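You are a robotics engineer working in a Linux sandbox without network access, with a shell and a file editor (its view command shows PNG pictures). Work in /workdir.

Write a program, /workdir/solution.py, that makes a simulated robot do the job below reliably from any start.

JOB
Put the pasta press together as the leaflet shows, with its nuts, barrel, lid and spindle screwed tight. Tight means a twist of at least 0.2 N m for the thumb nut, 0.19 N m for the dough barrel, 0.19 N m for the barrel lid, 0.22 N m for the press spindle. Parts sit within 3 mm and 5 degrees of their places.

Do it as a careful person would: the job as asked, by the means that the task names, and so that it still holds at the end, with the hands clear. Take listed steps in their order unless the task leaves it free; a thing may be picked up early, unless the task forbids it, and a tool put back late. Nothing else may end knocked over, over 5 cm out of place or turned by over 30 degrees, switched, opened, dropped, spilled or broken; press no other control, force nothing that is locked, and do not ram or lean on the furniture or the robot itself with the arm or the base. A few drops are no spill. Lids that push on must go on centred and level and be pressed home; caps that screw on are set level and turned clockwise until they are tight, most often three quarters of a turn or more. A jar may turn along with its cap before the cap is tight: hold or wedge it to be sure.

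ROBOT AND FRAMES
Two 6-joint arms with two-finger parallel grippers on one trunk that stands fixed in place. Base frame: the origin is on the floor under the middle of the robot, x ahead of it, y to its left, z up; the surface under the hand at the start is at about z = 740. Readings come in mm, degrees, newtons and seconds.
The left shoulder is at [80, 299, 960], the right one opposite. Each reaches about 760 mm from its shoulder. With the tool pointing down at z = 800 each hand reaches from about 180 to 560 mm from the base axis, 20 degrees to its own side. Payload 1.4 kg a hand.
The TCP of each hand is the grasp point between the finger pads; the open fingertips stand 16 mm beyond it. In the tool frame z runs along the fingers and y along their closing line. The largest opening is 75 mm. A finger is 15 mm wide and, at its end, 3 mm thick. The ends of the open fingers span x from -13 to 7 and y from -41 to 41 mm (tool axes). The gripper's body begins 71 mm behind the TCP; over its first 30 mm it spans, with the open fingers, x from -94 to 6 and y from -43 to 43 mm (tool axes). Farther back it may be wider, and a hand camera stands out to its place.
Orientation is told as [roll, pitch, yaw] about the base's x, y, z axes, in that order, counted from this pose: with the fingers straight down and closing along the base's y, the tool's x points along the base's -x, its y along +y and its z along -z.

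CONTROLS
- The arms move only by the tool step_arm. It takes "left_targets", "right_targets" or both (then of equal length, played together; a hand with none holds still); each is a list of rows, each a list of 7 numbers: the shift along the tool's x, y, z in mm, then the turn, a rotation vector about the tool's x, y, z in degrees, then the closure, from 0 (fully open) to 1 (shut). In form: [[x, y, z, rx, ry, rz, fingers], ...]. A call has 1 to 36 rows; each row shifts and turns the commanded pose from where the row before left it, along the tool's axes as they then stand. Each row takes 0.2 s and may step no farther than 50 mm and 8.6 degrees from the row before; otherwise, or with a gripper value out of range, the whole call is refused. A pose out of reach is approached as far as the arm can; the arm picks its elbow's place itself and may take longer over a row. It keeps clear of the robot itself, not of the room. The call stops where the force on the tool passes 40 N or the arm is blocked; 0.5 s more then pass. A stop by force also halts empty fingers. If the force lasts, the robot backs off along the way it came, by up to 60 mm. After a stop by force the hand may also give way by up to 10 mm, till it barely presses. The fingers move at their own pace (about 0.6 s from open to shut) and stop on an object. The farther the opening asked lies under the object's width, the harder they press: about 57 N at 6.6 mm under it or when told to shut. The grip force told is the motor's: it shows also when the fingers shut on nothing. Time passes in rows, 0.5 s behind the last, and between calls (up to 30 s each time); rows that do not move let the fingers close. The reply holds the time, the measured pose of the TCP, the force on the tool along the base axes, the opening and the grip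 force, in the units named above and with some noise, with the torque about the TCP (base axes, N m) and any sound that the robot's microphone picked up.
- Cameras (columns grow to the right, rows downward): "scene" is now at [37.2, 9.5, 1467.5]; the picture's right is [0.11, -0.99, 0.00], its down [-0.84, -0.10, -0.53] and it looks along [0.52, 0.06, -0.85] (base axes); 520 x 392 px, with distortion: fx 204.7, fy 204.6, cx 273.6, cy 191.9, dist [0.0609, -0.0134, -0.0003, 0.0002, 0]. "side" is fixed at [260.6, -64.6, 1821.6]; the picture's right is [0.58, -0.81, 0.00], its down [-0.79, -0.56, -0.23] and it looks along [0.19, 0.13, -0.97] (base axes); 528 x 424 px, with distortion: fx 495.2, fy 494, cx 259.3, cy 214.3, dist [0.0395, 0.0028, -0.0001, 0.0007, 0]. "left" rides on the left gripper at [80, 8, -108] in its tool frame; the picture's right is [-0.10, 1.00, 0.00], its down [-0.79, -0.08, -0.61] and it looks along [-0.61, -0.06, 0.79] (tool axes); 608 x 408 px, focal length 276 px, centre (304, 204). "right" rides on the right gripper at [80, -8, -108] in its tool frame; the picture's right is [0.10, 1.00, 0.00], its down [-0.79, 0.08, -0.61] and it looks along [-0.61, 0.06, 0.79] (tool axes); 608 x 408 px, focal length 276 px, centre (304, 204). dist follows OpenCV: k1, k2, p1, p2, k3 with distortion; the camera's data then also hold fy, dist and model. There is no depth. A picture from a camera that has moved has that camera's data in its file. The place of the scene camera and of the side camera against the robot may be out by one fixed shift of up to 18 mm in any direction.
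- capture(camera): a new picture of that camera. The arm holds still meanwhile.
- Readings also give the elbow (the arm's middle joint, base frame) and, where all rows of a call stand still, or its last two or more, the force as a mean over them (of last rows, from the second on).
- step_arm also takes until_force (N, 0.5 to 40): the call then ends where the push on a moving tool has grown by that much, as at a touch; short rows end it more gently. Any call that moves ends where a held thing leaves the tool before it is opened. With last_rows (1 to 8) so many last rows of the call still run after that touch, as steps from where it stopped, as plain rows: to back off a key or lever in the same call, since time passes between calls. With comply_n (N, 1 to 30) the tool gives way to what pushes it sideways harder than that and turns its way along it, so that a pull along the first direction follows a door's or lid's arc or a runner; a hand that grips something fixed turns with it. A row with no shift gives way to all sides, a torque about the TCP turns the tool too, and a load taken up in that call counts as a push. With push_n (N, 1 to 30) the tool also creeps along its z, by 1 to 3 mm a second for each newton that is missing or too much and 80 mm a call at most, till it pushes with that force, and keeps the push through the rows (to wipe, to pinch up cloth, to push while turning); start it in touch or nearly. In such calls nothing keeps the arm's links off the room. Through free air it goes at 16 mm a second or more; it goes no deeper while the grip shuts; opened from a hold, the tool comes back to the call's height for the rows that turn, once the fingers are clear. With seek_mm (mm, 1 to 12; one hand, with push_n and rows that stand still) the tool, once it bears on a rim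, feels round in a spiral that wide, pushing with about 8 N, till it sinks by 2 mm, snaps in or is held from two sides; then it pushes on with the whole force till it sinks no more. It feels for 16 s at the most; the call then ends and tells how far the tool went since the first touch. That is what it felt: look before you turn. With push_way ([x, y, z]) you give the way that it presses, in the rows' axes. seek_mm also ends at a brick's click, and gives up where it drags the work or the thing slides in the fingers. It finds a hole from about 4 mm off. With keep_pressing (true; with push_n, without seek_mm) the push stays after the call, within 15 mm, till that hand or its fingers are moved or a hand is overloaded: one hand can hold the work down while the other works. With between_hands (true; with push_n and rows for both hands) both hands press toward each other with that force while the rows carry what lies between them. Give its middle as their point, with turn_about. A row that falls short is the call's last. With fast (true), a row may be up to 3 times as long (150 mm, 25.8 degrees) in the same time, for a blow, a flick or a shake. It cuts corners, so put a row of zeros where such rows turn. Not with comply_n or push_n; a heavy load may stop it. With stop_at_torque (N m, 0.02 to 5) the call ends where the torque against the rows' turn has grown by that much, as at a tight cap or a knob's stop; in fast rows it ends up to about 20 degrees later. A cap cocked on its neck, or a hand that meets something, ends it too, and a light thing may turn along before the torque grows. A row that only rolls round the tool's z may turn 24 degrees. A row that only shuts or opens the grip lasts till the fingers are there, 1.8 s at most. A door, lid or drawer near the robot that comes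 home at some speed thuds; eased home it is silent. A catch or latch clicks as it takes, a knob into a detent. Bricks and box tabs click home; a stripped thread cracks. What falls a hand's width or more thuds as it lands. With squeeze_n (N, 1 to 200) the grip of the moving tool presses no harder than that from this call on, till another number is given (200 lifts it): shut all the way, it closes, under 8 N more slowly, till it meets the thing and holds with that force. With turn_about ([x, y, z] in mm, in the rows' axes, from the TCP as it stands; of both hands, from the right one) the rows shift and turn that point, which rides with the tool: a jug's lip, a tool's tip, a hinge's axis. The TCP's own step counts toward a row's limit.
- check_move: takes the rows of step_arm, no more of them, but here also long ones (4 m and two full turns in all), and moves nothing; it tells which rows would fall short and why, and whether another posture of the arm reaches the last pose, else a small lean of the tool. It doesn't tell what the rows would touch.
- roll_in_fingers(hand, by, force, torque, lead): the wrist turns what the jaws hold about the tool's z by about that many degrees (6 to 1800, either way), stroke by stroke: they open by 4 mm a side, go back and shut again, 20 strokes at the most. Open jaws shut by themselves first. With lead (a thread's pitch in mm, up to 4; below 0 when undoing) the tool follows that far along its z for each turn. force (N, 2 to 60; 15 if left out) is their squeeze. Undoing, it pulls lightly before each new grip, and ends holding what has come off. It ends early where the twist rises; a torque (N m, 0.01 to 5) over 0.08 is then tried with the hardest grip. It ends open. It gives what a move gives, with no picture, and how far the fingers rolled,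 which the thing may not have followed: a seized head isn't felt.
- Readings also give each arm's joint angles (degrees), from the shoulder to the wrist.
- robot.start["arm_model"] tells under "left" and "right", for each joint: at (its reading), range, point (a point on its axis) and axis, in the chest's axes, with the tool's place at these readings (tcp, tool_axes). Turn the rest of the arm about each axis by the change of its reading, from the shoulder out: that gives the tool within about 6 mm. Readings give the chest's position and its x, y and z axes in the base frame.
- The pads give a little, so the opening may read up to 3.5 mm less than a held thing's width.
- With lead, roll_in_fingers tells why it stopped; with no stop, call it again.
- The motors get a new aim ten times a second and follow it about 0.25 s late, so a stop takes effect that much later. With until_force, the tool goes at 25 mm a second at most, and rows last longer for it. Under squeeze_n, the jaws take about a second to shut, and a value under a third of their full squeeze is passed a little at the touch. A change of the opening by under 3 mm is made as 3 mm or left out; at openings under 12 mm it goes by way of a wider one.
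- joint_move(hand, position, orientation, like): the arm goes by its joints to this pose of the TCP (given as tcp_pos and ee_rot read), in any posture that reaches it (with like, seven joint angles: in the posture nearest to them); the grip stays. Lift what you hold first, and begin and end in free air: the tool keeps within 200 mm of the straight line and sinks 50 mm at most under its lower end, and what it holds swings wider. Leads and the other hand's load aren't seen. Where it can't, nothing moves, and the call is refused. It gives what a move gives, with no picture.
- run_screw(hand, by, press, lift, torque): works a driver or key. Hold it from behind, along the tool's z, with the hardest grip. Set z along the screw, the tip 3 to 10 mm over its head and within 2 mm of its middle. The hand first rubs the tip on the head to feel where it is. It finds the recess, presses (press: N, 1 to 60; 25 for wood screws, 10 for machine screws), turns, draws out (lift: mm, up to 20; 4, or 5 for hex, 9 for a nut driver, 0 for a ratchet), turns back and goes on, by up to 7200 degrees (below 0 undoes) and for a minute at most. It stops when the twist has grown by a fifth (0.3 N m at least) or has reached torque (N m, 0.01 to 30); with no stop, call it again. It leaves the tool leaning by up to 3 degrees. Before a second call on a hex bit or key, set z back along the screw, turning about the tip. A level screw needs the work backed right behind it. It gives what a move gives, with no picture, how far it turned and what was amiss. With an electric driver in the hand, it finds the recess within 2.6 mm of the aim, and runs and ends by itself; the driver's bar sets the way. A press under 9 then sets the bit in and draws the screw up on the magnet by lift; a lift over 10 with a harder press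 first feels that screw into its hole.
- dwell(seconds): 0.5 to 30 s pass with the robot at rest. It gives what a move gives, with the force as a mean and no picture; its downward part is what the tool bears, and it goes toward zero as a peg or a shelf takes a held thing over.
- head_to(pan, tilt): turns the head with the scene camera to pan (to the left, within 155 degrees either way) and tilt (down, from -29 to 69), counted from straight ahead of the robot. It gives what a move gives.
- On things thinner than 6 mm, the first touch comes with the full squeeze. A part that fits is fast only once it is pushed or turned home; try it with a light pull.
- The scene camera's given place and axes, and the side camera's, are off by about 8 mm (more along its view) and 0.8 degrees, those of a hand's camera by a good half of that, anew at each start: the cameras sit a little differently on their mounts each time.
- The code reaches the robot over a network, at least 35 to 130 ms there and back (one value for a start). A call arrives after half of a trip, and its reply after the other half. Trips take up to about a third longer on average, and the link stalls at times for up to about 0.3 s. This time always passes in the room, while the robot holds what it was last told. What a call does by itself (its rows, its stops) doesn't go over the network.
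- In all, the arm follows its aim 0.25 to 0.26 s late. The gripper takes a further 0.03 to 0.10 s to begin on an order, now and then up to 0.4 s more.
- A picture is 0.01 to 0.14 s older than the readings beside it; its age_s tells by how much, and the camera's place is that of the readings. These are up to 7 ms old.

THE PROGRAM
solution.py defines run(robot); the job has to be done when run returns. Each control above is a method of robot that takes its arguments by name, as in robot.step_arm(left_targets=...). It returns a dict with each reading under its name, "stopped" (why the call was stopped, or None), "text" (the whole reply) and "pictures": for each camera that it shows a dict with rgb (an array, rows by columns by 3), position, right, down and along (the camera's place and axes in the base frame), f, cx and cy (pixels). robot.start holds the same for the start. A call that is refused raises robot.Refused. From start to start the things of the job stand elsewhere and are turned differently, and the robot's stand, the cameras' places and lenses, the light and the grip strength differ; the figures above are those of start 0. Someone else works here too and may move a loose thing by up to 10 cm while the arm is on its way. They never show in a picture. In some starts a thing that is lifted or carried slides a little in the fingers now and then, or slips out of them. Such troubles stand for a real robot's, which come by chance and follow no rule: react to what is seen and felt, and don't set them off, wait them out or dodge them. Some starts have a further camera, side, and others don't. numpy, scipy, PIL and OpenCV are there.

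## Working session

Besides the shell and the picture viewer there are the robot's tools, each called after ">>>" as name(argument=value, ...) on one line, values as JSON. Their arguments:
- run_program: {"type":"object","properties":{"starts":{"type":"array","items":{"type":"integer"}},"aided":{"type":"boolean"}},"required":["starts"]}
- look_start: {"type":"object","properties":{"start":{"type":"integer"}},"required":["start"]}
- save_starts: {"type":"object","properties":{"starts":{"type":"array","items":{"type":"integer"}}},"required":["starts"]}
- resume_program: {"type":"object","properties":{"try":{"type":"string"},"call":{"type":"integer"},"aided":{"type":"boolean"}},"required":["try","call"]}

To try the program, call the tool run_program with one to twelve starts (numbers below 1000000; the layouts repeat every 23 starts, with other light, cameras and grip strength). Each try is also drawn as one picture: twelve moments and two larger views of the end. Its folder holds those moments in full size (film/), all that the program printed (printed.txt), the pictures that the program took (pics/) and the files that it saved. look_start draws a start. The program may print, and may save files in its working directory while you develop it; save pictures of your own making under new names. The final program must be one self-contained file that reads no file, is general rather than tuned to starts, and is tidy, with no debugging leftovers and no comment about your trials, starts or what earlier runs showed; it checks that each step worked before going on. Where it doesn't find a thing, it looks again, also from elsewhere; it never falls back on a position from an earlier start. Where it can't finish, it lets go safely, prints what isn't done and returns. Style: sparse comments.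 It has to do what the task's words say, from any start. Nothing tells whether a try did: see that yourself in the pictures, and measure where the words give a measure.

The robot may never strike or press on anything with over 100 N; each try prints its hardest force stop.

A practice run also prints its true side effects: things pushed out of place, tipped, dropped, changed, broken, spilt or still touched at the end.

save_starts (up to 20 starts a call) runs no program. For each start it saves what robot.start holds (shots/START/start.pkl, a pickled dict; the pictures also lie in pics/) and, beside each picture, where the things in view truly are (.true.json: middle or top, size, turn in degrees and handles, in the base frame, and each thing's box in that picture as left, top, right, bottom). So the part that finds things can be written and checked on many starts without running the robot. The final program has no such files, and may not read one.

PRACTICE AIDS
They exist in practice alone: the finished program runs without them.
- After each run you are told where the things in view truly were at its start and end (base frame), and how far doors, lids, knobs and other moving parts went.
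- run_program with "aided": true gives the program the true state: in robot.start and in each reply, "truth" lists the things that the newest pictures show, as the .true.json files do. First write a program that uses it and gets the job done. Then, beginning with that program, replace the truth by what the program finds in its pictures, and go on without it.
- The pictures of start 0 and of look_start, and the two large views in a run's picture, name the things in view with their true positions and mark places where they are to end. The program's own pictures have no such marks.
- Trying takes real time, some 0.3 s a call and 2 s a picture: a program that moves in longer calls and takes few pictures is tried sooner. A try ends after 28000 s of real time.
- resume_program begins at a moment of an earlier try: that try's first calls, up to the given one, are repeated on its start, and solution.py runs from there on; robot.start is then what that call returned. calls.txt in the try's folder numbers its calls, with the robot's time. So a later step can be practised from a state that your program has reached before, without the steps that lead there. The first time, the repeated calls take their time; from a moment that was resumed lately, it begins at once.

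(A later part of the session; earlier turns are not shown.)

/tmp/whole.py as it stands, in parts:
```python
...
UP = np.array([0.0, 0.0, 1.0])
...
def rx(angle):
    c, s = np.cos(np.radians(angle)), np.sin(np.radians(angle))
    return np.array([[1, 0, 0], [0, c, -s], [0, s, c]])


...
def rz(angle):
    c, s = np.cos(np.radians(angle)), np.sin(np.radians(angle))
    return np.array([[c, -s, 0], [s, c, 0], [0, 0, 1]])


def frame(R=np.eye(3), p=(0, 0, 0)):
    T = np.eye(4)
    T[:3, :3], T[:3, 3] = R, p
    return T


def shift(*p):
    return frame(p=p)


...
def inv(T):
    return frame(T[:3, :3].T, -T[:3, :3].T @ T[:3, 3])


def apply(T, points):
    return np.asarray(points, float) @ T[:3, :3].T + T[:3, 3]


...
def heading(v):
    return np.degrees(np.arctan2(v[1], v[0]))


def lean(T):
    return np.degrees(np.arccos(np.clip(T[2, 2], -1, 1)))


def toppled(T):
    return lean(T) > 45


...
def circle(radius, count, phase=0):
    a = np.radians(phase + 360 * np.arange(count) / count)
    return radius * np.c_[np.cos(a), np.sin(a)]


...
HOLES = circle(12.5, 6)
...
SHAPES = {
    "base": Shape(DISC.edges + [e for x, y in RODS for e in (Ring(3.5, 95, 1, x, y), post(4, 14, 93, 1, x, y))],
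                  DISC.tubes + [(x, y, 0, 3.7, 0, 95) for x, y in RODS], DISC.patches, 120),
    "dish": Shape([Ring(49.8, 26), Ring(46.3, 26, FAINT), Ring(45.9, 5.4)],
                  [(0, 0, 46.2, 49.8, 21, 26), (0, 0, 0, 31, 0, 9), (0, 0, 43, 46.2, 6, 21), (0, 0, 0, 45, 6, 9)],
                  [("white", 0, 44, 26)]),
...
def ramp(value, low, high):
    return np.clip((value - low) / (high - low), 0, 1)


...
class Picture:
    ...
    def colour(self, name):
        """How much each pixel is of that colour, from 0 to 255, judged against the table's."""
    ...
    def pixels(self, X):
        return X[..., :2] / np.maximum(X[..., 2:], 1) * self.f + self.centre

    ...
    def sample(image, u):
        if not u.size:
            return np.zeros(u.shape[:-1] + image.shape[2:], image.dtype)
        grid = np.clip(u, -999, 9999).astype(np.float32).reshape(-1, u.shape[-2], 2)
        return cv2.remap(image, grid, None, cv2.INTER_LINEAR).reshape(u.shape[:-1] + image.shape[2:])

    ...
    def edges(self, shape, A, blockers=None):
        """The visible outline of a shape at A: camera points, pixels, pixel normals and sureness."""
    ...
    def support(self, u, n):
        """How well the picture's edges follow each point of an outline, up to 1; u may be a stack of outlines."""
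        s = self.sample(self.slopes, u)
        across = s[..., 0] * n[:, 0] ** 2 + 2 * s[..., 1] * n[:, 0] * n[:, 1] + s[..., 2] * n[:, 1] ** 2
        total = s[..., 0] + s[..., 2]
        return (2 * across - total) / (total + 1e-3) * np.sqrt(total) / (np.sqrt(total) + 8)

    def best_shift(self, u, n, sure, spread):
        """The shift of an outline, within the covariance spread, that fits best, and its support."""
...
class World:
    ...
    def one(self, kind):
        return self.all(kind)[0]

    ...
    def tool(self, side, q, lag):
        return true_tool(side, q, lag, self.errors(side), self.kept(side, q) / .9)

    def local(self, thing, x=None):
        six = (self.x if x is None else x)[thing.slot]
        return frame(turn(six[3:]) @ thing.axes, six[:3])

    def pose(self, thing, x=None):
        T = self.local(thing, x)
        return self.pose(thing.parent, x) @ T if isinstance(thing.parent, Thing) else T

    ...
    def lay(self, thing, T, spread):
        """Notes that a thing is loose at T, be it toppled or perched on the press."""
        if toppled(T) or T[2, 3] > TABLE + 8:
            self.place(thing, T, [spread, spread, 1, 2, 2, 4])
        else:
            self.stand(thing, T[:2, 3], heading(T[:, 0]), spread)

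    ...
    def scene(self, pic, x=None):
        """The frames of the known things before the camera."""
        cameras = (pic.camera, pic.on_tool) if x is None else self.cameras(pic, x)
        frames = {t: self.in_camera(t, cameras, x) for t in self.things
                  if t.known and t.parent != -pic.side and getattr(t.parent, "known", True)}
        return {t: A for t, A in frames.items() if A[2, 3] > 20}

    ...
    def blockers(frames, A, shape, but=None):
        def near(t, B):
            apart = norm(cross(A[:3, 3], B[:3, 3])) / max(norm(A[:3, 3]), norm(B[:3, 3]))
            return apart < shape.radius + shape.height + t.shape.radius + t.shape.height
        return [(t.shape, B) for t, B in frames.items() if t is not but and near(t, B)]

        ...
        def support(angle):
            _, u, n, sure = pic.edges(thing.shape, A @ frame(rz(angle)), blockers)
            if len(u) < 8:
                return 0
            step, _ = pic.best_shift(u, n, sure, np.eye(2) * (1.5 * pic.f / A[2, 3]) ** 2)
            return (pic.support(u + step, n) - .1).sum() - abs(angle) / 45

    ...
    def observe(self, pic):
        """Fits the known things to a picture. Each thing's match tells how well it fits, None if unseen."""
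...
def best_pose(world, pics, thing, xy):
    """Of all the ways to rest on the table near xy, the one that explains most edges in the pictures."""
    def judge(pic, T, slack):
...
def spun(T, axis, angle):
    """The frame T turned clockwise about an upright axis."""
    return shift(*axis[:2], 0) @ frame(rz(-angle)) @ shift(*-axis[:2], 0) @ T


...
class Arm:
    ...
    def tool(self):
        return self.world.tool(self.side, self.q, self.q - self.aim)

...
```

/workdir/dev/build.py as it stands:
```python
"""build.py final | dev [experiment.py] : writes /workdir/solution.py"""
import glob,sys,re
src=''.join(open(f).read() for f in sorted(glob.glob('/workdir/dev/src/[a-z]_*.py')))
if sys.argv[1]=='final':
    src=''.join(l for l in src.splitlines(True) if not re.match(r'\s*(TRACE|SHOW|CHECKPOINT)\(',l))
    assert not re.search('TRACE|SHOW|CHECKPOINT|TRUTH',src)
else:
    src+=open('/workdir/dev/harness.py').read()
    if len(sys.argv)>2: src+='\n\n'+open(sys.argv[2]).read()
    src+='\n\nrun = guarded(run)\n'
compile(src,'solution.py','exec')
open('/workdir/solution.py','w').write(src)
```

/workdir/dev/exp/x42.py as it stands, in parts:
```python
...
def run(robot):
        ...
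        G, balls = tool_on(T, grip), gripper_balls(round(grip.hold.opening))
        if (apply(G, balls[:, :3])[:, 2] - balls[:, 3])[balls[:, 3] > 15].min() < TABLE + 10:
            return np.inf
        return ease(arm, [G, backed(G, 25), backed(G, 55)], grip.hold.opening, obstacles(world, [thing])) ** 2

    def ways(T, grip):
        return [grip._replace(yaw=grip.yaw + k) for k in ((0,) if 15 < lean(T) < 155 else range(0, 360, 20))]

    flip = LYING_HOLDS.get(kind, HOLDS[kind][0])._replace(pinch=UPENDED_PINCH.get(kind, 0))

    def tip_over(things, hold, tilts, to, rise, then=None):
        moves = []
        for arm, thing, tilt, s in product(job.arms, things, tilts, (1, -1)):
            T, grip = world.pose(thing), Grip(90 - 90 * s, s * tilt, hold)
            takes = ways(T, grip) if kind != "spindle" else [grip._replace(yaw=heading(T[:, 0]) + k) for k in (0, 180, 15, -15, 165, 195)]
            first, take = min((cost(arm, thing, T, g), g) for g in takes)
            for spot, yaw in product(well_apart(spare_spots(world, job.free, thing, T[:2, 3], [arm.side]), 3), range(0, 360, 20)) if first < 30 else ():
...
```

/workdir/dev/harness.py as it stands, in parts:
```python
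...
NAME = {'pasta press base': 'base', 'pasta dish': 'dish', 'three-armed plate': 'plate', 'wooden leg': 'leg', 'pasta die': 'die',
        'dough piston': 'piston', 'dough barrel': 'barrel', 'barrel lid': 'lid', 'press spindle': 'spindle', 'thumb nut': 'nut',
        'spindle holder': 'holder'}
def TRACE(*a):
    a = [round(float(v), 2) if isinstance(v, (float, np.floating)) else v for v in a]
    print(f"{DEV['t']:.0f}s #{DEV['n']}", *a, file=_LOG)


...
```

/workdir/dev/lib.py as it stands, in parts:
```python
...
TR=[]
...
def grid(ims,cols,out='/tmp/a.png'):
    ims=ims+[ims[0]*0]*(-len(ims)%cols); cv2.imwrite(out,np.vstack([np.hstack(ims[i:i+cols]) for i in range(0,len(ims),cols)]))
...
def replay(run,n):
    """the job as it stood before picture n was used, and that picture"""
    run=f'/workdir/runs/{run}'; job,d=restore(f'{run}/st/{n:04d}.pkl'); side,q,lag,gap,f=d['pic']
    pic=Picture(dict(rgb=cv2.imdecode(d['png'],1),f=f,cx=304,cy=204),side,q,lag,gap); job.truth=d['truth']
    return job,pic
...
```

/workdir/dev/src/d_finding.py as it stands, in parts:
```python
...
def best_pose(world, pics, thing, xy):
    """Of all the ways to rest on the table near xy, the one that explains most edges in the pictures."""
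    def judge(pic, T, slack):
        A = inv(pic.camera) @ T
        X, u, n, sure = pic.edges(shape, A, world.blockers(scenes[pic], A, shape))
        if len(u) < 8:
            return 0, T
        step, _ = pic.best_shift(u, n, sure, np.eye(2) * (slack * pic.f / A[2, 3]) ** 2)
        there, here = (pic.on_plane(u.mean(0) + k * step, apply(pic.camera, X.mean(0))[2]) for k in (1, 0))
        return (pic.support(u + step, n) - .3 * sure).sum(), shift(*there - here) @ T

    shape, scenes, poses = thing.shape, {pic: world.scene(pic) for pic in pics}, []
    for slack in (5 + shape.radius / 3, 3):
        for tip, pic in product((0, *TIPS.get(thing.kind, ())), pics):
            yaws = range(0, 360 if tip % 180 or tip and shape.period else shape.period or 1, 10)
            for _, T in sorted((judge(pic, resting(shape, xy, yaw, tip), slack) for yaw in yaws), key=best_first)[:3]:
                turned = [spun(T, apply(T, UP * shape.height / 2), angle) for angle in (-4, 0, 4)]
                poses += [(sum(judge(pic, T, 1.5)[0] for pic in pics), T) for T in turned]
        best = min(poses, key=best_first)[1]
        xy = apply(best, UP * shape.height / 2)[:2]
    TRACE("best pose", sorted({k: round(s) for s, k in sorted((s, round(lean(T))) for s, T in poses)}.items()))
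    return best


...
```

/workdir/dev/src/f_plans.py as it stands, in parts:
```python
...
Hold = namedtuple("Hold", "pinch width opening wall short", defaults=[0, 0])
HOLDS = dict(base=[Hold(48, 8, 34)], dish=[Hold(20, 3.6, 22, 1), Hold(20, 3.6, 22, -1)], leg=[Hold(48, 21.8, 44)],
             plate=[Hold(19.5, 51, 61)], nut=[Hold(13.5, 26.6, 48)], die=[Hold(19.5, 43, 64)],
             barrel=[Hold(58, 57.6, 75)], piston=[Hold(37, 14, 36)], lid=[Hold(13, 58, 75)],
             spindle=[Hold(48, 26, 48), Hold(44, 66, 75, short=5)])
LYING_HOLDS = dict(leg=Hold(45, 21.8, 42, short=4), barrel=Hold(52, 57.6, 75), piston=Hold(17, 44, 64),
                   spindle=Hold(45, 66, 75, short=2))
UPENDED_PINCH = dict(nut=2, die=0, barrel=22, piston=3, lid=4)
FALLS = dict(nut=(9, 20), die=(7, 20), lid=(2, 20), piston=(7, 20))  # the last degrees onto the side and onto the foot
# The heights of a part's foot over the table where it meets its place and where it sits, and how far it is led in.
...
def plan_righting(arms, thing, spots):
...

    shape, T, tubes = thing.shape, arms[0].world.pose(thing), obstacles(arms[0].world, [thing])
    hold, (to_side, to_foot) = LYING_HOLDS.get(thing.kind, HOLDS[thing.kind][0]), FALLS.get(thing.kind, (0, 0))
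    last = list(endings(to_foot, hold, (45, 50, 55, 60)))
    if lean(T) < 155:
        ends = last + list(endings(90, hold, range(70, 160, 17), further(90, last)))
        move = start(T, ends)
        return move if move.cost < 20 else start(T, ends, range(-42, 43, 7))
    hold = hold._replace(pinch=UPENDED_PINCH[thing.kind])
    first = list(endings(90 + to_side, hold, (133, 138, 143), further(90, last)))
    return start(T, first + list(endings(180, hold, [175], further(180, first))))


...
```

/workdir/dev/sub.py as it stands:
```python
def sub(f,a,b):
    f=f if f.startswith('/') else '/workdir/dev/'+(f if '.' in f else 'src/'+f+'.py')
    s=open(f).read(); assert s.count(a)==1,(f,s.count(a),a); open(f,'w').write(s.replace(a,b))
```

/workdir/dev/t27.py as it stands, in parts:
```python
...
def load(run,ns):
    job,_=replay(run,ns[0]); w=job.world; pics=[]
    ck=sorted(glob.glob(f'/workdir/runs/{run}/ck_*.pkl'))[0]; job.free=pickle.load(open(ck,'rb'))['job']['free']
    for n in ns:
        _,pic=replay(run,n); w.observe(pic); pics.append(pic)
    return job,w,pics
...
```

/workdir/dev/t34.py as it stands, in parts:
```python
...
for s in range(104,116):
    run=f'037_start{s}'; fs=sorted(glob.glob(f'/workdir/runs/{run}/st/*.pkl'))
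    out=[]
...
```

```bash
cd /workdir/dev; cat src/c_vision.py
```

```text
# ---------------------------------------------------------------- pictures

MAP_CORNER, MAP_SIZE, CELL = np.array([110.0, -690.0]), (375, 640), 2.0
SCATTER = np.random.default_rng(0).normal(size=(1200, 6))


def ramp(value, low, high):
    return np.clip((value - low) / (high - low), 0, 1)


def graded(fits, sure):
    """The mean of how well each point of an outline fits; faint points count where they show."""
    return fits.sum(-1) / np.maximum(fits, sure).sum(-1)


class Picture:
    """A hand camera's picture with the readings of its arm."""

    def __init__(self, shot, side, q, lag, gap):
        self.side, self.q, self.lag, self.gap = side, q, lag, gap
        self.f, self.centre = shot["f"], np.array([shot["cx"], shot["cy"]]) - .5
        self.image = cv2.GaussianBlur(np.float32(shot["rgb"][:300]), (0, 0), .7)  # below lies the gripper
        dx, dy = (cv2.Sobel(self.image, -1, i, 1 - i, scale=1 / 8) for i in (1, 0))
        self.slopes = np.dstack([(dx * dx).sum(2), (dx * dy).sum(2), (dy * dy).sum(2)])
        self.camera = self.on_tool = self.clear = self.maps = None

    def prepare(self, camera, on_tool):
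        self.camera, self.on_tool = camera, on_tool
        fingers = np.zeros(self.image.shape[:2], np.uint8)
        for s in (1, -1):
            corners = self.pixels(apply(inv(on_tool), (FINGER + [0, self.gap / 2, 0]) * [1, s, 1]))
            for part in (corners[:9], corners[6:]):
                cv2.fillConvexPoly(fingers, cv2.convexHull(np.round(part).astype(np.int32)), 1)
        self.clear = 1 - cv2.dilate(fingers, np.ones((7, 7), np.uint8))
        self.clear[-3:] = self.clear[:3] = self.clear[:, :3] = self.clear[:, -3:] = 0

    def colour(self, name):
        """How much each pixel is of that colour, from 0 to 255, judged against the table's."""
        if self.maps is None:
            log = np.log(self.image + 8)
            tones = np.dstack([log[..., 0] - log[..., 1], log[..., 2] - log[..., 1], log[..., 1]])
            wooden = (tones[..., 0] - tones[..., 1] > .22) & (tones[..., 1] < -.1) & (self.clear > 0)
            a, b, light = cv2.split(tones - np.median(tones[wooden] if wooden.any() else tones[0], 0))
            grey = ramp(b - a, .2, .4)
            maps = dict(red=ramp(a, .15, .35), steel=grey * ramp(light, -1.3, -.9), white=grey * ramp(light, -.2, .05),
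                        brass=ramp(-b - 1.4 * a, .12, .25), dark=ramp(-light, .2, .55),
                        spotted=ramp(cv2.morphologyEx(light, cv2.MORPH_BLACKHAT, np.ones((15, 15))), .2, .5),
                        wood=ramp(-np.hypot(a, b), -.2, -.1) * ramp(light, -.6, -.35))
            maps["spotted"] = cv2.dilate(maps["spotted"], np.ones((3, 3)))
            self.maps = {key: np.uint8(255 * value) for key, value in maps.items()}
        return self.maps[name]

    def from_above(self, image, z):
        """The picture laid on the level plane at height z, in the cells of the table's map."""
        back = inv(self.camera) @ shift(*MAP_CORNER, z) @ np.diag([CELL, CELL, 1, 1])
        K = np.array([[self.f, 0, self.centre[0]], [0, self.f, self.centre[1]], [0, 0, 1]])
        flat = cv2.warpPerspective(image, K @ back[:3, [1, 0, 3]], MAP_SIZE[::-1],
                                   flags=cv2.INTER_LINEAR | cv2.WARP_INVERSE_MAP)
        depth = back[2, 0] * np.arange(MAP_SIZE[0])[:, None] + back[2, 1] * np.arange(MAP_SIZE[1]) + back[2, 3]
        return np.float32(flat) * ((depth > 30) & (depth < 600))

    def pixels(self, X):
        return X[..., :2] / np.maximum(X[..., 2:], 1) * self.f + self.centre

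    def on_plane(self, pixel, z):
        ray = self.camera[:3, :3] @ np.r_[(pixel - self.centre) / self.f, 1]
        return self.camera[:3, 3] + ray * (z - self.camera[2, 3]) / min(ray[2], -1e-3)

    @staticmethod
    def sample(image, u):
        if not u.size:
            return np.zeros(u.shape[:-1] + image.shape[2:], image.dtype)
        grid = np.clip(u, -999, 9999).astype(np.float32).reshape(-1, u.shape[-2], 2)
        return cv2.remap(image, grid, None, cv2.INTER_LINEAR).reshape(u.shape[:-1] + image.shape[2:])

    def visible(self, X, blockers):
        shown = (X[:, 2] > 30) & (self.sample(self.clear, self.pixels(X)) > 0)
        for shape, A in blockers:
            back = inv(A)
            shown &= ~hidden(apply(back, X), back[:3, 3], shape.tubes)
        return shown

    def edges(self, shape, A, blockers=None):
        """The visible outline of a shape at A: camera points, pixels, pixel normals and sureness."""
        points, ways, sure = outline(shape, inv(A)[:3, 3], 3 * norm(A[:3, 3]) / self.f)
        X, ways = apply(A, points), ways @ A[:3, :3].T
        if blockers is not None:
            shown = self.visible(X, blockers)
            X, ways, sure = X[shown], ways[shown], sure[shown]
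        u = self.pixels(X)
        t = self.pixels(X + .1 * ways) - u
        return X, u, np.c_[-t[:, 1], t[:, 0]] / (norm(t, axis=1, keepdims=True) + 1e-9), sure

    def support(self, u, n):
        """How well the picture's edges follow each point of an outline, up to 1; u may be a stack of outlines."""
        s = self.sample(self.slopes, u)
        across = s[..., 0] * n[:, 0] ** 2 + 2 * s[..., 1] * n[:, 0] * n[:, 1] + s[..., 2] * n[:, 1] ** 2
        total = s[..., 0] + s[..., 2]
        return (2 * across - total) / (total + 1e-3) * np.sqrt(total) / (np.sqrt(total) + 8)

    def best_shift(self, u, n, sure, spread):
        """The shift of an outline, within the covariance spread, that fits best, and its support."""
        reach = int(min(3 * np.sqrt(spread.diagonal().max()), 45)) + 1
        grid = np.mgrid[-reach:reach + 1, -reach:reach + 1].reshape(2, -1).T
        far = (grid @ np.linalg.inv(spread) * grid).sum(1)
        grid, far = grid[far <= 10], far[far <= 10]
        thin = slice(None, None, 1 + len(u) * len(grid) // 300000)
        scores = graded(self.support(u[thin] + grid[:, None], n[thin]), sure[thin])
        best = np.argmax(scores - .008 * far)
        return grid[best], scores[best]

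    def best_twist(self, u, n, rates, spread):
        """The change of pose, within the covariance spread, that lays an outline best on the picture's edges."""
        thin = slice(None, None, 1 + len(u) // 100)
        u, n, rates = u[thin], n[thin], rates[thin]
        profiles = self.support(u + np.arange(-14, 14.1, .5)[:, None, None] * n, n)
        profiles -= .5 * cv2.blur(profiles, (1, 9))
        values, axes = np.linalg.eigh(spread)
        root, draws = axes * np.sqrt(np.maximum(values, 0)), np.zeros((1, 6))
        for width in (1.3, .6, .3, .15):
            draws = draws[np.arange(len(SCATTER)) % len(draws)] + width * SCATTER
            index = np.clip(np.round(2 * draws @ (rates @ root).T + 28), 0, 56).astype(int)
            scores = profiles[index, np.arange(len(u))].mean(1) - .002 * (draws ** 2).sum(1)
            draws = draws[np.argsort(-scores)[:int(30 * width)]]
        return root @ draws[0]

    def edge_offsets(self, u, n, width):
        """How far along its normal the nearest strong edge lies from each point, and how clear it is."""
        steps = np.arange(-np.ceil(2.2 * width) - 1.5, np.ceil(2.2 * width) + 1.6, .5)
        colours = self.sample(self.image, u[:, None] + steps[None, :, None] * n[:, None])
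        slope = norm(colours[:, 2:] - colours[:, :-2], axis=2)
        peak = (slope[:, 1:-1] >= slope[:, :-2]) & (slope[:, 1:-1] >= slope[:, 2:])
        i, j = np.arange(len(u)), (np.sqrt(slope[:, 1:-1]) * peak * np.exp(-.5 * (steps[2:-2] / width) ** 2)).argmax(1)
        a, b, c = slope[i, j], slope[i, j + 1], slope[i, j + 2]
        offsets = steps[j + 2] + .25 * np.clip((a - c) / np.minimum(a - 2 * b + c, -1e-3), -1, 1)
        return offsets, np.clip((b - 2.5) / (2 + colours.mean((1, 2)) / 13), 0, 1) * peak[i, j]


class Thing:
    def __init__(self, kind, index):
        self.kind, self.shape, self.slot = kind, SHAPES[kind], slice(index, index + 6)
        self.parent = None  # None on the table, a side while held, or the thing it is fixed to
        self.axes = np.eye(3)
        self.known = self.fitted = False
        self.match, self.rod = None, 0
        self.misses, self.patience = 0, 2  # pictures in a row that fail to show it, and how many it takes to count


class World:
    """One Kalman filter over both arms' errors and the places of all things."""
    COUNTS = dict(base=1, dish=1, leg=3, plate=1, nut=3, die=1, barrel=1, piston=1, lid=1, spindle=1, holder=1)

    def __init__(self):
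        size = len(ERROR_MEAN)
        self.slots = {1: np.arange(size), -1: np.arange(size, 2 * size)}
        kinds = [kind for kind, count in self.COUNTS.items() for _ in range(count)]
        self.things = [Thing(kind, 2 * size + 6 * i) for i, kind in enumerate(kinds)]
        self.x = np.r_[ERROR_MEAN, ERROR_MEAN, np.zeros(6 * len(kinds))]
        self.P = np.diag(np.r_[ERROR_SPREAD, ERROR_SPREAD, np.zeros(6 * len(kinds))] ** 2)
        self.seen_from = {1: np.zeros(6), -1: np.zeros(6)}
        self.strangers = []  # tubes round whatever else stands on the table

    def all(self, kind):
        return [t for t in self.things if t.kind == kind]

    def one(self, kind):
        return self.all(kind)[0]

    def errors(self, side, x=None):
        return (self.x if x is None else x)[self.slots[side]]

    def kept(self, side, q):
        """The share of the local rest that carries over from the last picture to the posture q."""
        return .9 * np.exp(-norm(q - self.seen_from[side]) / 25)

    def tool(self, side, q, lag):
        return true_tool(side, q, lag, self.errors(side), self.kept(side, q) / .9)

    def local(self, thing, x=None):
        six = (self.x if x is None else x)[thing.slot]
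        return frame(turn(six[3:]) @ thing.axes, six[:3])

    def pose(self, thing, x=None):
        T = self.local(thing, x)
        return self.pose(thing.parent, x) @ T if isinstance(thing.parent, Thing) else T

    def place(self, thing, T, spread, parent=None):
        thing.parent, thing.axes, thing.known, thing.misses = parent, T[:3, :3].copy(), True, 0
        self.x[thing.slot] = np.r_[T[:3, 3], 0, 0, 0]
        self.P[thing.slot] = self.P[:, thing.slot] = 0
        self.loosen(thing, spread)

    def stand(self, thing, xy, yaw, spread, yaw_spread=5):
        self.place(thing, frame(rz(yaw), [xy[0], xy[1], TABLE]),
                   [spread, spread, .1, .03, .03, yaw_spread if thing.shape.period else 0])

    def lay(self, thing, T, spread):
        """Notes that a thing is loose at T, be it toppled or perched on the press."""
        if toppled(T) or T[2, 3] > TABLE + 8:
            self.place(thing, T, [spread, spread, 1, 2, 2, 4])
        else:
            self.stand(thing, T[:2, 3], heading(T[:, 0]), spread)

    def with_riders(self, thing):
        """One shape for a thing and all that is fixed to it."""
        parts = [(thing.shape, np.eye(4))] + [(t.shape, self.local(t)) for t in self.things if t.parent is thing and t.known]
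        if len(parts) == 1:
            return thing.shape
        return Shape([moved(edge, T) for shape, T in parts for edge in shape.edges],
                     [tube for shape, T in parts for tube in tubes_at(shape, T)], thing.shape.patches, 360)

    def loosen(self, thing, spread):
        self.P[thing.slot, thing.slot] += np.diag(np.square(spread))

    def doubt(self, share):
        """Takes back some certainty before the same pictures are used again."""
        for slot in self.slots.values():
            self.P[slot, slot] += (share * ERROR_SPREAD) ** 2

    def cameras(self, pic, x):
        errors = self.errors(pic.side, x)
        on_tool = mount(pic.side, errors)
        return true_tool(pic.side, pic.q, pic.lag, errors) @ on_tool, on_tool

    def in_camera(self, thing, cameras, x):
        """A thing's frame as the camera has it; None stands for the fingers."""
        if thing is None:
            return inv(cameras[1])
        return inv(cameras[thing.parent in (1, -1)]) @ self.pose(thing, x)

    def twists(self, pic, things, x):
        """For each thing, how its place before the camera changes with the filter's state."""
        here = self.cameras(pic, x)
        moved = [(i, self.cameras(pic, x + .01 * (np.arange(len(x)) == i))) for i in self.slots[pic.side]]
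        out = {}
        for thing in things:
            B, back = np.zeros((6, len(x))), inv(self.in_camera(thing, here, x))
            own = [t for t in (thing, getattr(thing, "parent", None)) if isinstance(t, Thing)]
            changes = [(i, self.in_camera(thing, c, x)) for i, c in moved]
            changes += [(i, self.in_camera(thing, here, x + .01 * (np.arange(len(x)) == i)))
                        for t in own for i in range(t.slot.start, t.slot.stop)]
            for i, A in changes:
                D = A @ back
                B[:, i] = np.r_[D[:3, 3], (D[2, 1] - D[1, 2]) / 2, (D[0, 2] - D[2, 0]) / 2, (D[1, 0] - D[0, 1]) / 2] * 100
            out[thing] = B
        return out

    def scene(self, pic, x=None):
        """The frames of the known things before the camera."""
        cameras = (pic.camera, pic.on_tool) if x is None else self.cameras(pic, x)
        frames = {t: self.in_camera(t, cameras, x) for t in self.things
                  if t.known and t.parent != -pic.side and getattr(t.parent, "known", True)}
        return {t: A for t, A in frames.items() if A[2, 3] > 20}

    @staticmethod
    def blockers(frames, A, shape, but=None):
        def near(t, B):
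            apart = norm(cross(A[:3, 3], B[:3, 3])) / max(norm(A[:3, 3]), norm(B[:3, 3]))
            return apart < shape.radius + shape.height + t.shape.radius + t.shape.height
        return [(t.shape, B) for t, B in frames.items() if t is not but and near(t, B)]

    def find_heading(self, pic, thing):
        """Turns a thing about its axis to where it fits the picture best."""
        pic.prepare(*self.cameras(pic, self.x))
        A = self.in_camera(thing, (pic.camera, pic.on_tool), self.x)
        blockers = self.blockers(self.scene(pic), A, thing.shape, thing)

        def support(angle):
            _, u, n, sure = pic.edges(thing.shape, A @ frame(rz(angle)), blockers)
            if len(u) < 8:
                return 0
            step, _ = pic.best_shift(u, n, sure, np.eye(2) * (1.5 * pic.f / A[2, 3]) ** 2)
            return (pic.support(u + step, n) - .1).sum() - abs(angle) / 45

        half = thing.shape.period // 2
        thing.axes = thing.axes @ rz(max(range(-half, half + 1, 3), key=support))

    def observe(self, pic):
        """Fits the known things to a picture. Each thing's match tells how well it fits, None if unseen."""
        rest = self.slots[pic.side][REST]
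        kept = self.kept(pic.side, pic.q)
        self.x[rest] *= kept
        self.P[rest] *= kept
        self.P[:, rest] *= kept
        self.P[rest, rest] += (1 - kept ** 2) * ERROR_SPREAD[REST] ** 2
        self.seen_from[pic.side] = pic.q
        pic.prepare(*self.cameras(pic, self.x))
        for thing in self.things:
            thing.match = None
        frames = self.scene(pic)
        shown = [t for t, A in frames.items()
                 if A[2, 3] < 650 and len(pic.edges(t.shape, A, self.blockers(frames, A, t.shape, t))[0]) >= 12]
        shown.sort(key=lambda t: -t.shape.radius / norm(frames[t][:3, 3]))
        if not any(t.parent == pic.side for t in self.things):
            shown.insert(0, None)
        while shown:
            x, P, matches = self.fit(pic, shown)
            for thing in filter(None, shown):
                thing.match = matches[thing]
            poor = [t for t in shown if matches[t] < .5]
            if not poor:
                self.x, self.P = x, P
                break
            shown.remove(min(poor, key=matches.get))
        pic.prepare(*self.cameras(pic, self.x))

    def reconsider(self, pic, thing, spread):
        """Fits a picture again with a thing's place in doubt; keeps the result if it is clearly better."""
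        x, P, matches = self.x.copy(), self.P.copy(), {t: t.match for t in self.things}
        self.loosen(thing, spread)
        self.observe(pic)
        if (thing.match or 0) < max((matches[thing] or 0) + .07, .5):
            self.x, self.P = x, P
            for t in self.things:
                t.match = matches[t]

    def outlines(self, pic, things, x):
        frames, cameras = self.scene(pic, x), self.cameras(pic, x)
        for thing in things:
            A = self.in_camera(thing, cameras, x)
            if thing is None:
                edges = pic.edges(finger_edges(pic.gap), A)
                yield thing, *(values[edges[1][:, 1] < 290] for values in edges)
            else:
                yield thing, *pic.edges(thing.shape, A, self.blockers(frames, A, thing.shape, thing))

    def fit(self, pic, things):
        def rates(X, n):
            G = np.c_[n * pic.f / X[:, 2:], -(n * X[:, :2]).sum(1) * pic.f / X[:, 2] ** 2]
            return np.c_[G, np.cross(X, G)]

        x, P, twists = self.x.copy(), self.P.copy(), self.twists(pic, things, self.x)
        for thing, B in twists.items():
            _, X, u, n, sure = next(self.outlines(pic, [thing], x))
            if len(X) < 8:
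                continue
            J = rates(np.tile(X.mean(0), (2, 1)), np.eye(2)) @ B
            spread = J @ P @ J.T
            if spread.trace() > 18:
                step, support = pic.best_shift(u, n, sure, spread)
                if support > .15:
                    gain = P @ J.T @ np.linalg.inv(spread + 4 * np.eye(2))
                    x, P = x + gain @ step, P - gain @ J @ P
                    _, X, u, n, sure = next(self.outlines(pic, [thing], x))
            G, spread = rates(X, n), B @ P @ B.T
            if len(X) >= 8 and (G @ spread * G).sum(1).mean() > .5:
                H = 15 * G.T @ G / len(G)
                gain = P @ B.T @ np.linalg.inv(np.eye(6) + H @ spread) @ H
                x, P = x + gain @ pic.best_twist(u, n, G, spread), P - gain @ B @ P
        matches = dict.fromkeys(things, 0.0)
        for width in (1.8, 1.3, 1):
            lines = [(t, rates(X, n) @ twists[t], *pic.edge_offsets(u, n, width), sure)
                     for t, X, u, n, sure in self.outlines(pic, things, x) if len(X) >= 8]
            if not lines:
                break
            J, e = np.vstack([line[1] for line in lines]), np.concatenate([line[2] for line in lines])
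            # Neighbouring points share their errors, so a thing counts as a few points only.
            w = np.concatenate([line[3] * line[4] ** .5 * min(1, 25 / line[4].sum()) for line in lines]) / (.45 * width) ** 2
            used = np.flatnonzero(abs(J).sum(0))
            J, before = J[:, used], (x - self.x)
            change = before
            for _ in range(3):
                W = w / (1 + ((e - J @ (change - before)[used]) / (.6 * width)) ** 2)
                H = J.T @ (J * W[:, None])
                gain = self.P[:, used] @ np.linalg.inv(np.eye(len(used)) + H @ self.P[np.ix_(used, used)])
                change = gain @ (J.T @ (W * (e + J @ before[used])))
            x, P = self.x + change, self.P - gain @ H @ self.P[used]
            for thing, Jt, et, wt, sure in lines:
                matches[thing] = graded(wt * (abs(et - Jt @ (change - before)) < 1), sure)
        return x, (P + P.T) / 2, matches
```

```bash
cd /workdir/dev; cp -r src src_bak7; cat t27.py | head -20; cat > e.py <<'E'
from sub import sub
sub('d_finding','''        xy = apply(best, UP * shape.height / 2)[:2]
    TRACE("best pose", sorted({k: round(s) for s, k in sorted((s, round(lean(T))) for s, T in poses)}.items()))
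    return best
''','''        xy = apply(best, UP * shape.height / 2)[:2]
    TRACE("best pose", sorted({k: round(s) for s, k in sorted((s, round(lean(T))) for s, T in poses)}.items()))
    if thing.kind == "die" and toppled(best):  # only the holes tell its faces apart
        middle = shift(0, 0, shape.height / 2)
        rolled = [best @ middle @ frame(rx(flip) @ rz(roll)) @ inv(middle) for flip in (0, 180) for roll in range(0, 360, 5)]
        TRACE("rolled", np.reshape([sum(judge(pic, T, 1.5)[0] for pic in pics) for T in rolled], (2, -1)).max(1))
        return max(rolled, key=lambda T: sum(judge(pic, T, 1.5)[0] for pic in pics))
    return best
''')
sub('b_shapes','spindle=(90,))','spindle=(90, 180))')
E
python e.py
cat > t45.py <<'E'
from t27 import *
for run,ns,kind in [('051_start120',[68,70,72],'die'),('051_start121',[71,73,75],'die'),('051_start122',[70,72,74],'die'),('050_start112',[69,71,73],'die'),('050_start112',[83,85,87],'die'),('051_start122',[96,98,100],'die')]:
  try:
    job,w,pics=load(run,ns); t=w.one(kind); xy=w.pose(t)[:2,3]; t.known=False; TR.clear()
    t0=time.time(); T=best_pose(w,pics,t,xy); print(run,TR,'top toward',heading(T[:,2]),lean(T),time.time()-t0)
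    w.lay(t,T,2.5); m=[]
    for p in pics*2: w.observe(p); m.append(t.match)
    print('   ',np.array(m),[(u['centre'],u['yaw'],u['tilt']) for u in job.truth if NAME.get(u['name'])==kind])
  except Exception as e: print(run,repr(e))
E
python t45.py; grep -B1 -A1 "TIP" ../runs/051_start12[012]/out.txt | grep -c .
```

```text
from lib import *
def load(run,ns):
    job,_=replay(run,ns[0]); w=job.world; pics=[]
    ck=sorted(glob.glob(f'/workdir/runs/{run}/ck_*.pkl'))[0]; job.free=pickle.load(open(ck,'rb'))['job']['free']
    for n in ns:
        _,pic=replay(run,n); w.observe(pic); pics.append(pic)
    return job,w,pics
if __name__=='__main__':
  for run,ns,kind in [('035_start63',[730,732],'spindle'),('035_start63',[730,732,734,736,738],'spindle'),('035_start63',[742,744,746,748,750,752,754,756,758,760,764,766,768,770,772,774,776,778,780,782],'spindle'),('035_start52',[1178,1180],'nut'),('035_start52',[1187,1190],'nut')]:
    job,w,pics=load(run,ns); t=[t for t in w.all(kind) if not t.known][0]; t0=time.time()
    print(run,ns[:2],[(round(s,2),xy) for s,xy in unexplained(w,pics,job.free)],round(time.time()-t0,1))
    print('   cand',[(round(s,2),T[:3,3]) for s,T in sorted(candidates(w,pics,t,2),key=best_first)][:4],round(time.time()-t0,1))
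    print('   truth',[(u['centre'],u['tilt'],u['yaw']) for u in job.truth if NAME.get(u['name'])==kind])
  job,w,pics=load('035_start63',[730,732,736,738]); grid([overlay(w,p,1) for p in pics]+[overlay(w,p,1) for p in load('035_start52',[1178,1180,1182,1187])[2] for w in [load('035_start52',[1178])[1]]],2)
051_start120 [('best pose', [(0, -59), (90, 86), (180, -43)]), ('rolled', array([172.48, 168.  ]))] top toward -124.00000000000003 90.0 7.681102514266968
    [0.94 0.93 0.89 0.95 0.93 0.89] [([362.0, 131.0, 762.0], 150.0, 90)]
051_start121 [('best pose', [(0, -68), (90, 91), (180, -56)]), ('rolled', array([128.51, 123.31]))] top toward -76.00000000000003 90.0 7.005420923233032
    [0.82 0.87 0.96 0.83 0.88 0.96] [([394.0, 287.0, 762.0], 11.0, 90)]
051_start122 [('best pose', [(0, -54), (90, 111), (180, -40)]), ('rolled', array([144.47, 151.12]))] top toward 99.99999999999999 90.00000000000001 6.757026672363281
    [0.93 0.9  0.95 0.92 0.92 0.95] [([361.0, 365.0, 762.0], 9.0, 90)]
050_start112 [('best pose', [(0, -51), (90, 26), (180, -42)]), ('rolled', array([166.49, 181.25]))] top toward -180.0 90.00000000000001 8.798407077789307
    [0.9  0.93 0.93 0.91 0.92 0.93] [([467.0, 282.0, 762.0], -90.0, 90)]
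050_start112 [('best pose', [(0, -54), (90, 27), (180, -40)]), ('rolled', array([165.85, 154.71]))] top toward -176.00000000000003 90.0 8.2965247631073
    [0.88 0.87 0.88 0.89 0.9  0.87] [([467.0, 282.0, 762.0], -90.0, 90)]
051_start122 [('best pose', [(0, 199), (90, -34), (180, 178)])] top toward 0.0 0.0 6.457774639129639
    [0.94 0.99 0.97 0.95 0.99 0.98] [([454.0, 396.0, 749.0], -122.0, 0)]
27
```

```bash
cd /workdir/dev; cat > t46.py <<'E'
from t27 import *
for run,n in [('051_start120',68),('051_start121',71),('051_start122',70),('050_start112',69)]:
    ns=sorted(int(f[-8:-4]) for f in glob.glob(f'/workdir/runs/{run}/st/*.pkl'))
    m=max(k for k in ns if k<n)
    job,pic=replay(run,m); w=job.world; t=w.one('die'); arm=[a for a in job.arms if a.held][0]
    T=w.tool(pic.side,pic.q,pic.lag)@w.local(t); print(run,m,heading(T[:,2]),lean(T))
E
python t46.py
```

```text
051_start120 61 59.712815402580325 87.73669016871453
051_start121 64 -79.533476360454 87.84942948663482
051_start122 63 99.92503911852876 86.9615042729966
050_start112 62 -179.94583794061637 87.84087206192115
```

```bash
cd /workdir/dev; cat > e.py <<'E'
from sub import sub
sub('d_finding','''    if thing.kind == "die" and toppled(best):  # only the holes tell its faces apart
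        middle = shift(0, 0, shape.height / 2)
        rolled = [best @ middle @ frame(rx(flip) @ rz(roll)) @ inv(middle) for flip in (0, 180) for roll in range(0, 360, 5)]
        TRACE("rolled", np.reshape([sum(judge(pic, T, 1.5)[0] for pic in pics) for T in rolled], (2, -1)).max(1))
        return max(rolled, key=lambda T: sum(judge(pic, T, 1.5)[0] for pic in pics))
    return best
''','''    if thing.kind == "die" and 45 < lean(best) < 155:  # only the holes tell its faces apart
        for flips, rolls in (((0,), range(0, 60, 6)), ((0,), range(-3, 4, 2)), ((0, 180), range(0, 360, 60))):
            best = max((best @ middle @ frame(rx(flip) @ rz(roll)) @ inv(middle) for flip, roll in product(flips, rolls)), key=total)
            best = max((spun(best, apply(best, middle[:3, 3]), angle) for angle in range(-6, 7, 2)), key=total)
    return best
''')
sub('d_finding','''    shape, scenes, poses = thing.shape, {pic: world.scene(pic) for pic in pics}, []
''','''    def total(T):
        return sum(judge(pic, T, 1.5)[0] for pic in pics)

    shape, scenes, poses = thing.shape, {pic: world.scene(pic) for pic in pics}, []
    middle = shift(0, 0, shape.height / 2)
''')
sub('d_finding','''                turned = [spun(T, apply(T, UP * shape.height / 2), angle) for angle in (-4, 0, 4)]
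                poses += [(sum(judge(pic, T, 1.5)[0] for pic in pics), T) for T in turned]
        best = min(poses, key=best_first)[1]
        xy = apply(best, UP * shape.height / 2)[:2]
''','''                poses += [(total(T), T) for T in [spun(T, (T @ middle)[:3, 3], angle) for angle in (-4, 0, 4)]]
        best = min(poses, key=best_first)[1]
        xy = (best @ middle)[:2, 3]
''')
sub('d_finding','spun(best, apply(best, middle[:3, 3]), angle)','spun(best, (best @ middle)[:3, 3], angle)')
E
python e.py; python t45.py
```

```text
051_start120 [('best pose', [(0, -59), (90, 86), (180, -43)])] top toward -124.00000000000003 90.0 7.849546432495117
    [0.83 0.94 0.88 0.87 0.94 0.86] [([362.0, 131.0, 762.0], 150.0, 90)]
051_start121 [('best pose', [(0, -68), (90, 91), (180, -56)])] top toward -80.00000000000003 90.0 6.832016468048096
    [0.83 0.88 0.96 0.83 0.89 0.97] [([394.0, 287.0, 762.0], 11.0, 90)]
051_start122 [('best pose', [(0, -54), (90, 111), (180, -40)])] top toward 101.99999999999997 90.00000000000001 6.5316321849823
    [0.89 0.94 0.96 0.9  0.94 0.94] [([361.0, 365.0, 762.0], 9.0, 90)]
050_start112 [('best pose', [(0, -51), (90, 26), (180, -42)])] top toward 180.0 90.00000000000001 8.183655023574829
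    [0.91 0.92 0.95 0.91 0.91 0.95] [([467.0, 282.0, 762.0], -90.0, 90)]
050_start112 [('best pose', [(0, -54), (90, 27), (180, -40)])] top toward -178.00000000000003 90.0 6.3651652336120605
    [0.92 0.89 0.92 0.93 0.89 0.93] [([467.0, 282.0, 762.0], -90.0, 90)]
051_start122 [('best pose', [(0, 199), (90, -34), (180, 178)])] top toward 0.0 0.0 3.5363452434539795
    [0.94 0.99 0.97 0.95 0.99 0.98] [([454.0, 396.0, 749.0], -122.0, 0)]
```

```bash
cd /workdir/dev; cat > t47.py <<'E'
from t27 import *
run,ns,kind='051_start120',[68,70,72],'die'
job,w,pics=load(run,ns); t=w.one(kind); xy=w.pose(t)[:2,3]; t.known=False
T=best_pose(w,pics,t,xy); shape=t.shape; middle=shift(0,0,shape.height/2)
def judge(pic,T,slack):
    A=inv(pic.camera)@T; X,u,n,sure=pic.edges(shape,A,w.blockers(w.scene(pic),A,shape))
    step,_=pic.best_shift(u,n,sure,np.eye(2)*(slack*pic.f/A[2,3])**2)
    return (pic.support(u+step,n)-.3*sure).sum(),u+step
ims=[]
for flip in (0,180):
    S=np.array([[judge(p,T@middle@frame(rx(flip)@rz(r))@inv(middle),1.5)[0] for p in pics] for r in range(0,360,60)]); print(flip,S.T)
    r=60*S.sum(1).argmax()
    for p in pics:
        u=judge(p,T@middle@frame(rx(flip)@rz(r))@inv(middle),1.5)[1]
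        im=cv2.resize(np.uint8(p.image[:,:,::-1]),None,fx=5,fy=5,interpolation=cv2.INTER_CUBIC)
        for q in u: cv2.circle(im,tuple(int(v) for v in (q+.5)*5),2,(0,255,0),-1)
        c=((u.mean(0)+.5)*5).astype(int); ims.append(im[c[1]-220:c[1]+220,c[0]-220:c[0]+220])
grid(ims,3)
E
python t47.py
```

```text
0 [[58.16 57.87 58.42 56.7  59.4  58.39]
 [59.04 58.44 57.76 57.12 57.34 57.56]
 [54.34 54.8  54.81 54.62 54.79 55.12]]
180 [[53.49 53.89 54.99 52.01 55.21 54.86]
 [57.73 58.93 58.69 59.12 59.94 57.75]
 [51.05 49.35 57.02 49.86 50.6  52.2 ]]
```

View /tmp/a.png

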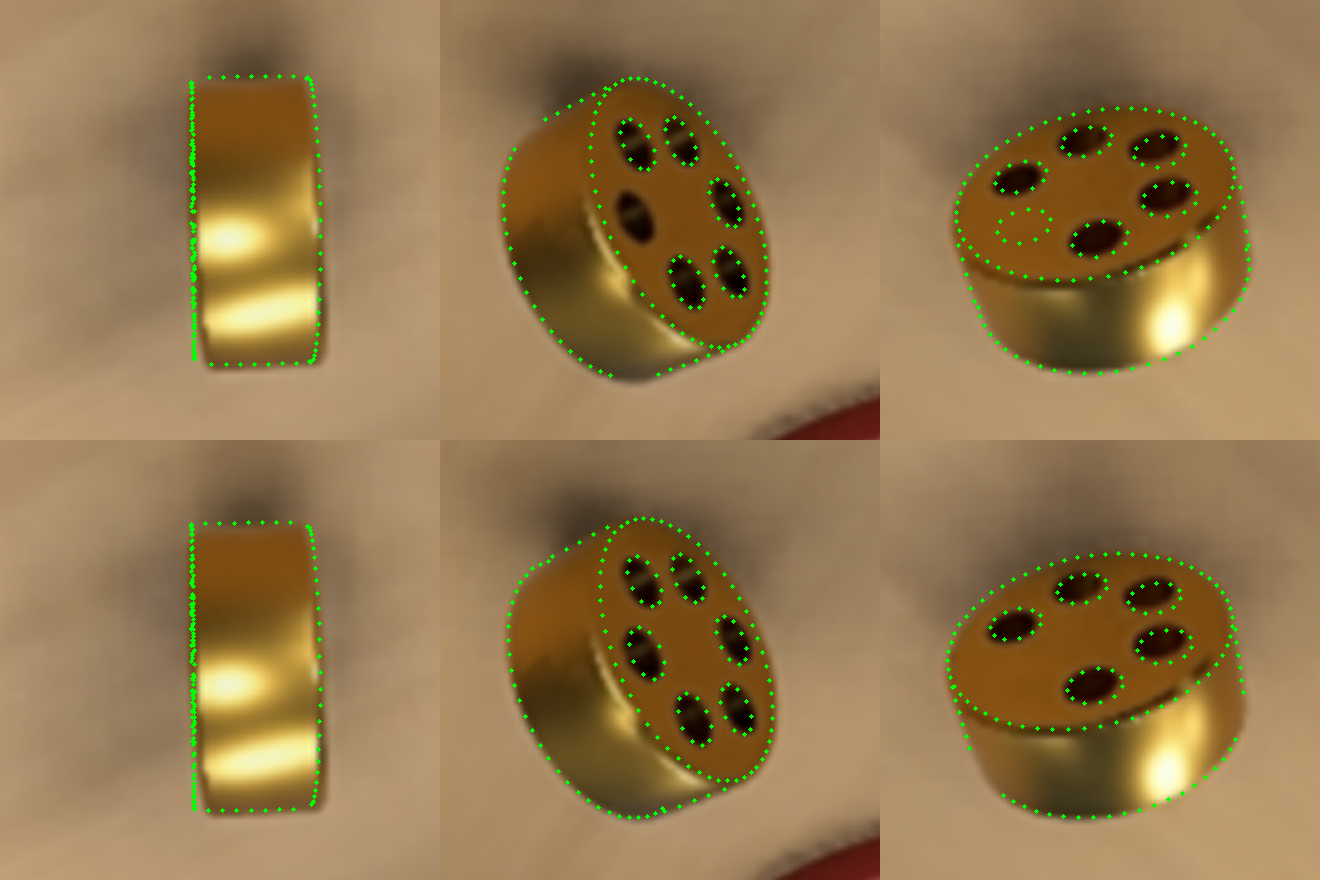

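```bash
cd /workdir/dev; cat > e.py <<'E'
from sub import sub
sub('d_finding','''    if thing.kind == "die" and 45 < lean(best) < 155:  # only the holes tell its faces apart
        for flips, rolls in (((0,), range(0, 60, 6)), ((0,), range(-3, 4, 2)), ((0, 180), range(0, 360, 60))):
            best = max((best @ middle @ frame(rx(flip) @ rz(roll)) @ inv(middle) for flip, roll in product(flips, rolls)), key=total)
            best = max((spun(best, (best @ middle)[:3, 3], angle) for angle in range(-6, 7, 2)), key=total)
    return best
''','''    if thing.kind == "die" and 45 < lean(best) < 155:
        best = max((best @ frame(rz(roll)) for roll in range(0, 60, 3)), key=total)
        TRACE("holes", [[round(open_holes(pic, judge(pic, T, 1.5)[1]), 2) for pic in pics] for T in (best, best @ middle @ frame(rx(180)) @ inv(middle))])
        return max(best, best @ middle @ frame(rx(180)) @ inv(middle),
                   key=lambda T: sum(open_holes(pic, judge(pic, T, 1.5)[1]) for pic in pics))
    return best
''')
sub('d_finding','''def best_pose(''','''def open_holes(pic, T):
    """Above 0 if the top of a die at T shows all six holes, below 0 if one is blind, as on its underside."""
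    A = inv(pic.camera) @ T @ shift(0, 0, SHAPES["die"].height)
    darkness = pic.sample(pic.colour("spotted"), pic.pixels(apply(A, np.c_[HOLES, np.zeros(6)]))) / 255
    return (darkness.min() - .4) * ramp(inv(A)[2, 3] / norm(A[:3, 3]), .25, .6)


def best_pose(''')
E
python e.py; python t45.py
```

```text
051_start120 [('best pose', [(0, -59), (90, 86), (180, -43)]), ('holes', [[-0.0, -0.0, -0.39], [-0.0, 0.43, -0.0]])] top toward 55.99999999999997 90.00000000000001 6.6474997997283936
    [0.96 0.94 0.92 0.95 0.94 0.93] [([362.0, 131.0, 762.0], 150.0, 90)]
051_start121 [('best pose', [(0, -68), (90, 91), (180, -56)]), ('holes', [[-0.0, 0.01, 0.45], [-0.0, -0.0, -0.0]])] top toward -76.00000000000003 90.0 5.847934722900391
    [0.82 0.89 0.96 0.83 0.89 0.97] [([394.0, 287.0, 762.0], 11.0, 90)]
051_start122 [('best pose', [(0, -54), (90, 111), (180, -40)]), ('holes', [[-0.0, -0.32, -0.36], [-0.0, -0.0, -0.0]])] top toward 99.99999999999997 90.00000000000001 6.217981815338135
    [0.89 0.86 0.87 0.92 0.86 0.87] [([361.0, 365.0, 762.0], 9.0, 90)]
050_start112 [('best pose', [(0, -51), (90, 26), (180, -42)]), ('holes', [[-0.0, -0.0, -0.0], [0.56, 0.58, 0.6]])] top toward 180.0 90.00000000000001 6.216317415237427
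    [0.91 0.92 0.95 0.91 0.91 0.95] [([467.0, 282.0, 762.0], -90.0, 90)]
050_start112 [('best pose', [(0, -54), (90, 27), (180, -40)]), ('holes', [[0.58, 0.48, 0.6], [-0.0, -0.0, -0.0]])] top toward -176.00000000000003 90.0 6.078380823135376
    [0.91 0.9  0.91 0.92 0.9  0.92] [([467.0, 282.0, 762.0], -90.0, 90)]
051_start122 [('best pose', [(0, 199), (90, -34), (180, 178)])] top toward 0.0 0.0 6.180694580078125
    [0.94 0.99 0.97 0.95 0.99 0.98] [([454.0, 396.0, 749.0], -122.0, 0)]
```

```bash
cd /workdir/dev; cat > e.py <<'E'
from sub import sub
sub('f_plans','''UPENDED_PINCH = dict(nut=2, die=0, barrel=22, piston=3, lid=4)
''','''UPENDED_HOLDS = dict(nut=Hold(2, 26.6, 48), die=Hold(0, 43, 64), barrel=Hold(22, 57.6, 75), piston=Hold(3, 44, 64),
                     lid=Hold(4, 58, 75), spindle=Hold(12, 8.6, 30))
''')
sub('f_plans','''    hold = hold._replace(pinch=UPENDED_PINCH[thing.kind])
''','''    hold = UPENDED_HOLDS[thing.kind]
''')
sub('exp/x42.py','''    flip = LYING_HOLDS.get(kind, HOLDS[kind][0])._replace(pinch=UPENDED_PINCH.get(kind, 0))''','''    flip = UPENDED_HOLDS.get(kind)''')
E
python e.py; grep -n UPENDED_PINCH src/*.py; python build.py dev exp/x42.py; python lint.py | tail -5
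```

```text
once: ['RESTORE']
save_overlay 2324 {'X', 'n'}
attrs never read set()
long [(832, 154), (1063, 128), (1643, 155), (1716, 162), (1738, 150), (1795, 150), (1815, 175), (2135, 131), (2248, 128), (2249, 128), (2282, 140), (2302, 164), (2317, 142), (2328, 126), (2340, 163), (2347, 184), (2350, 129), (2419, 138), (2421, 152), (2426, 168), (2434, 135), (2446, 147)]
```

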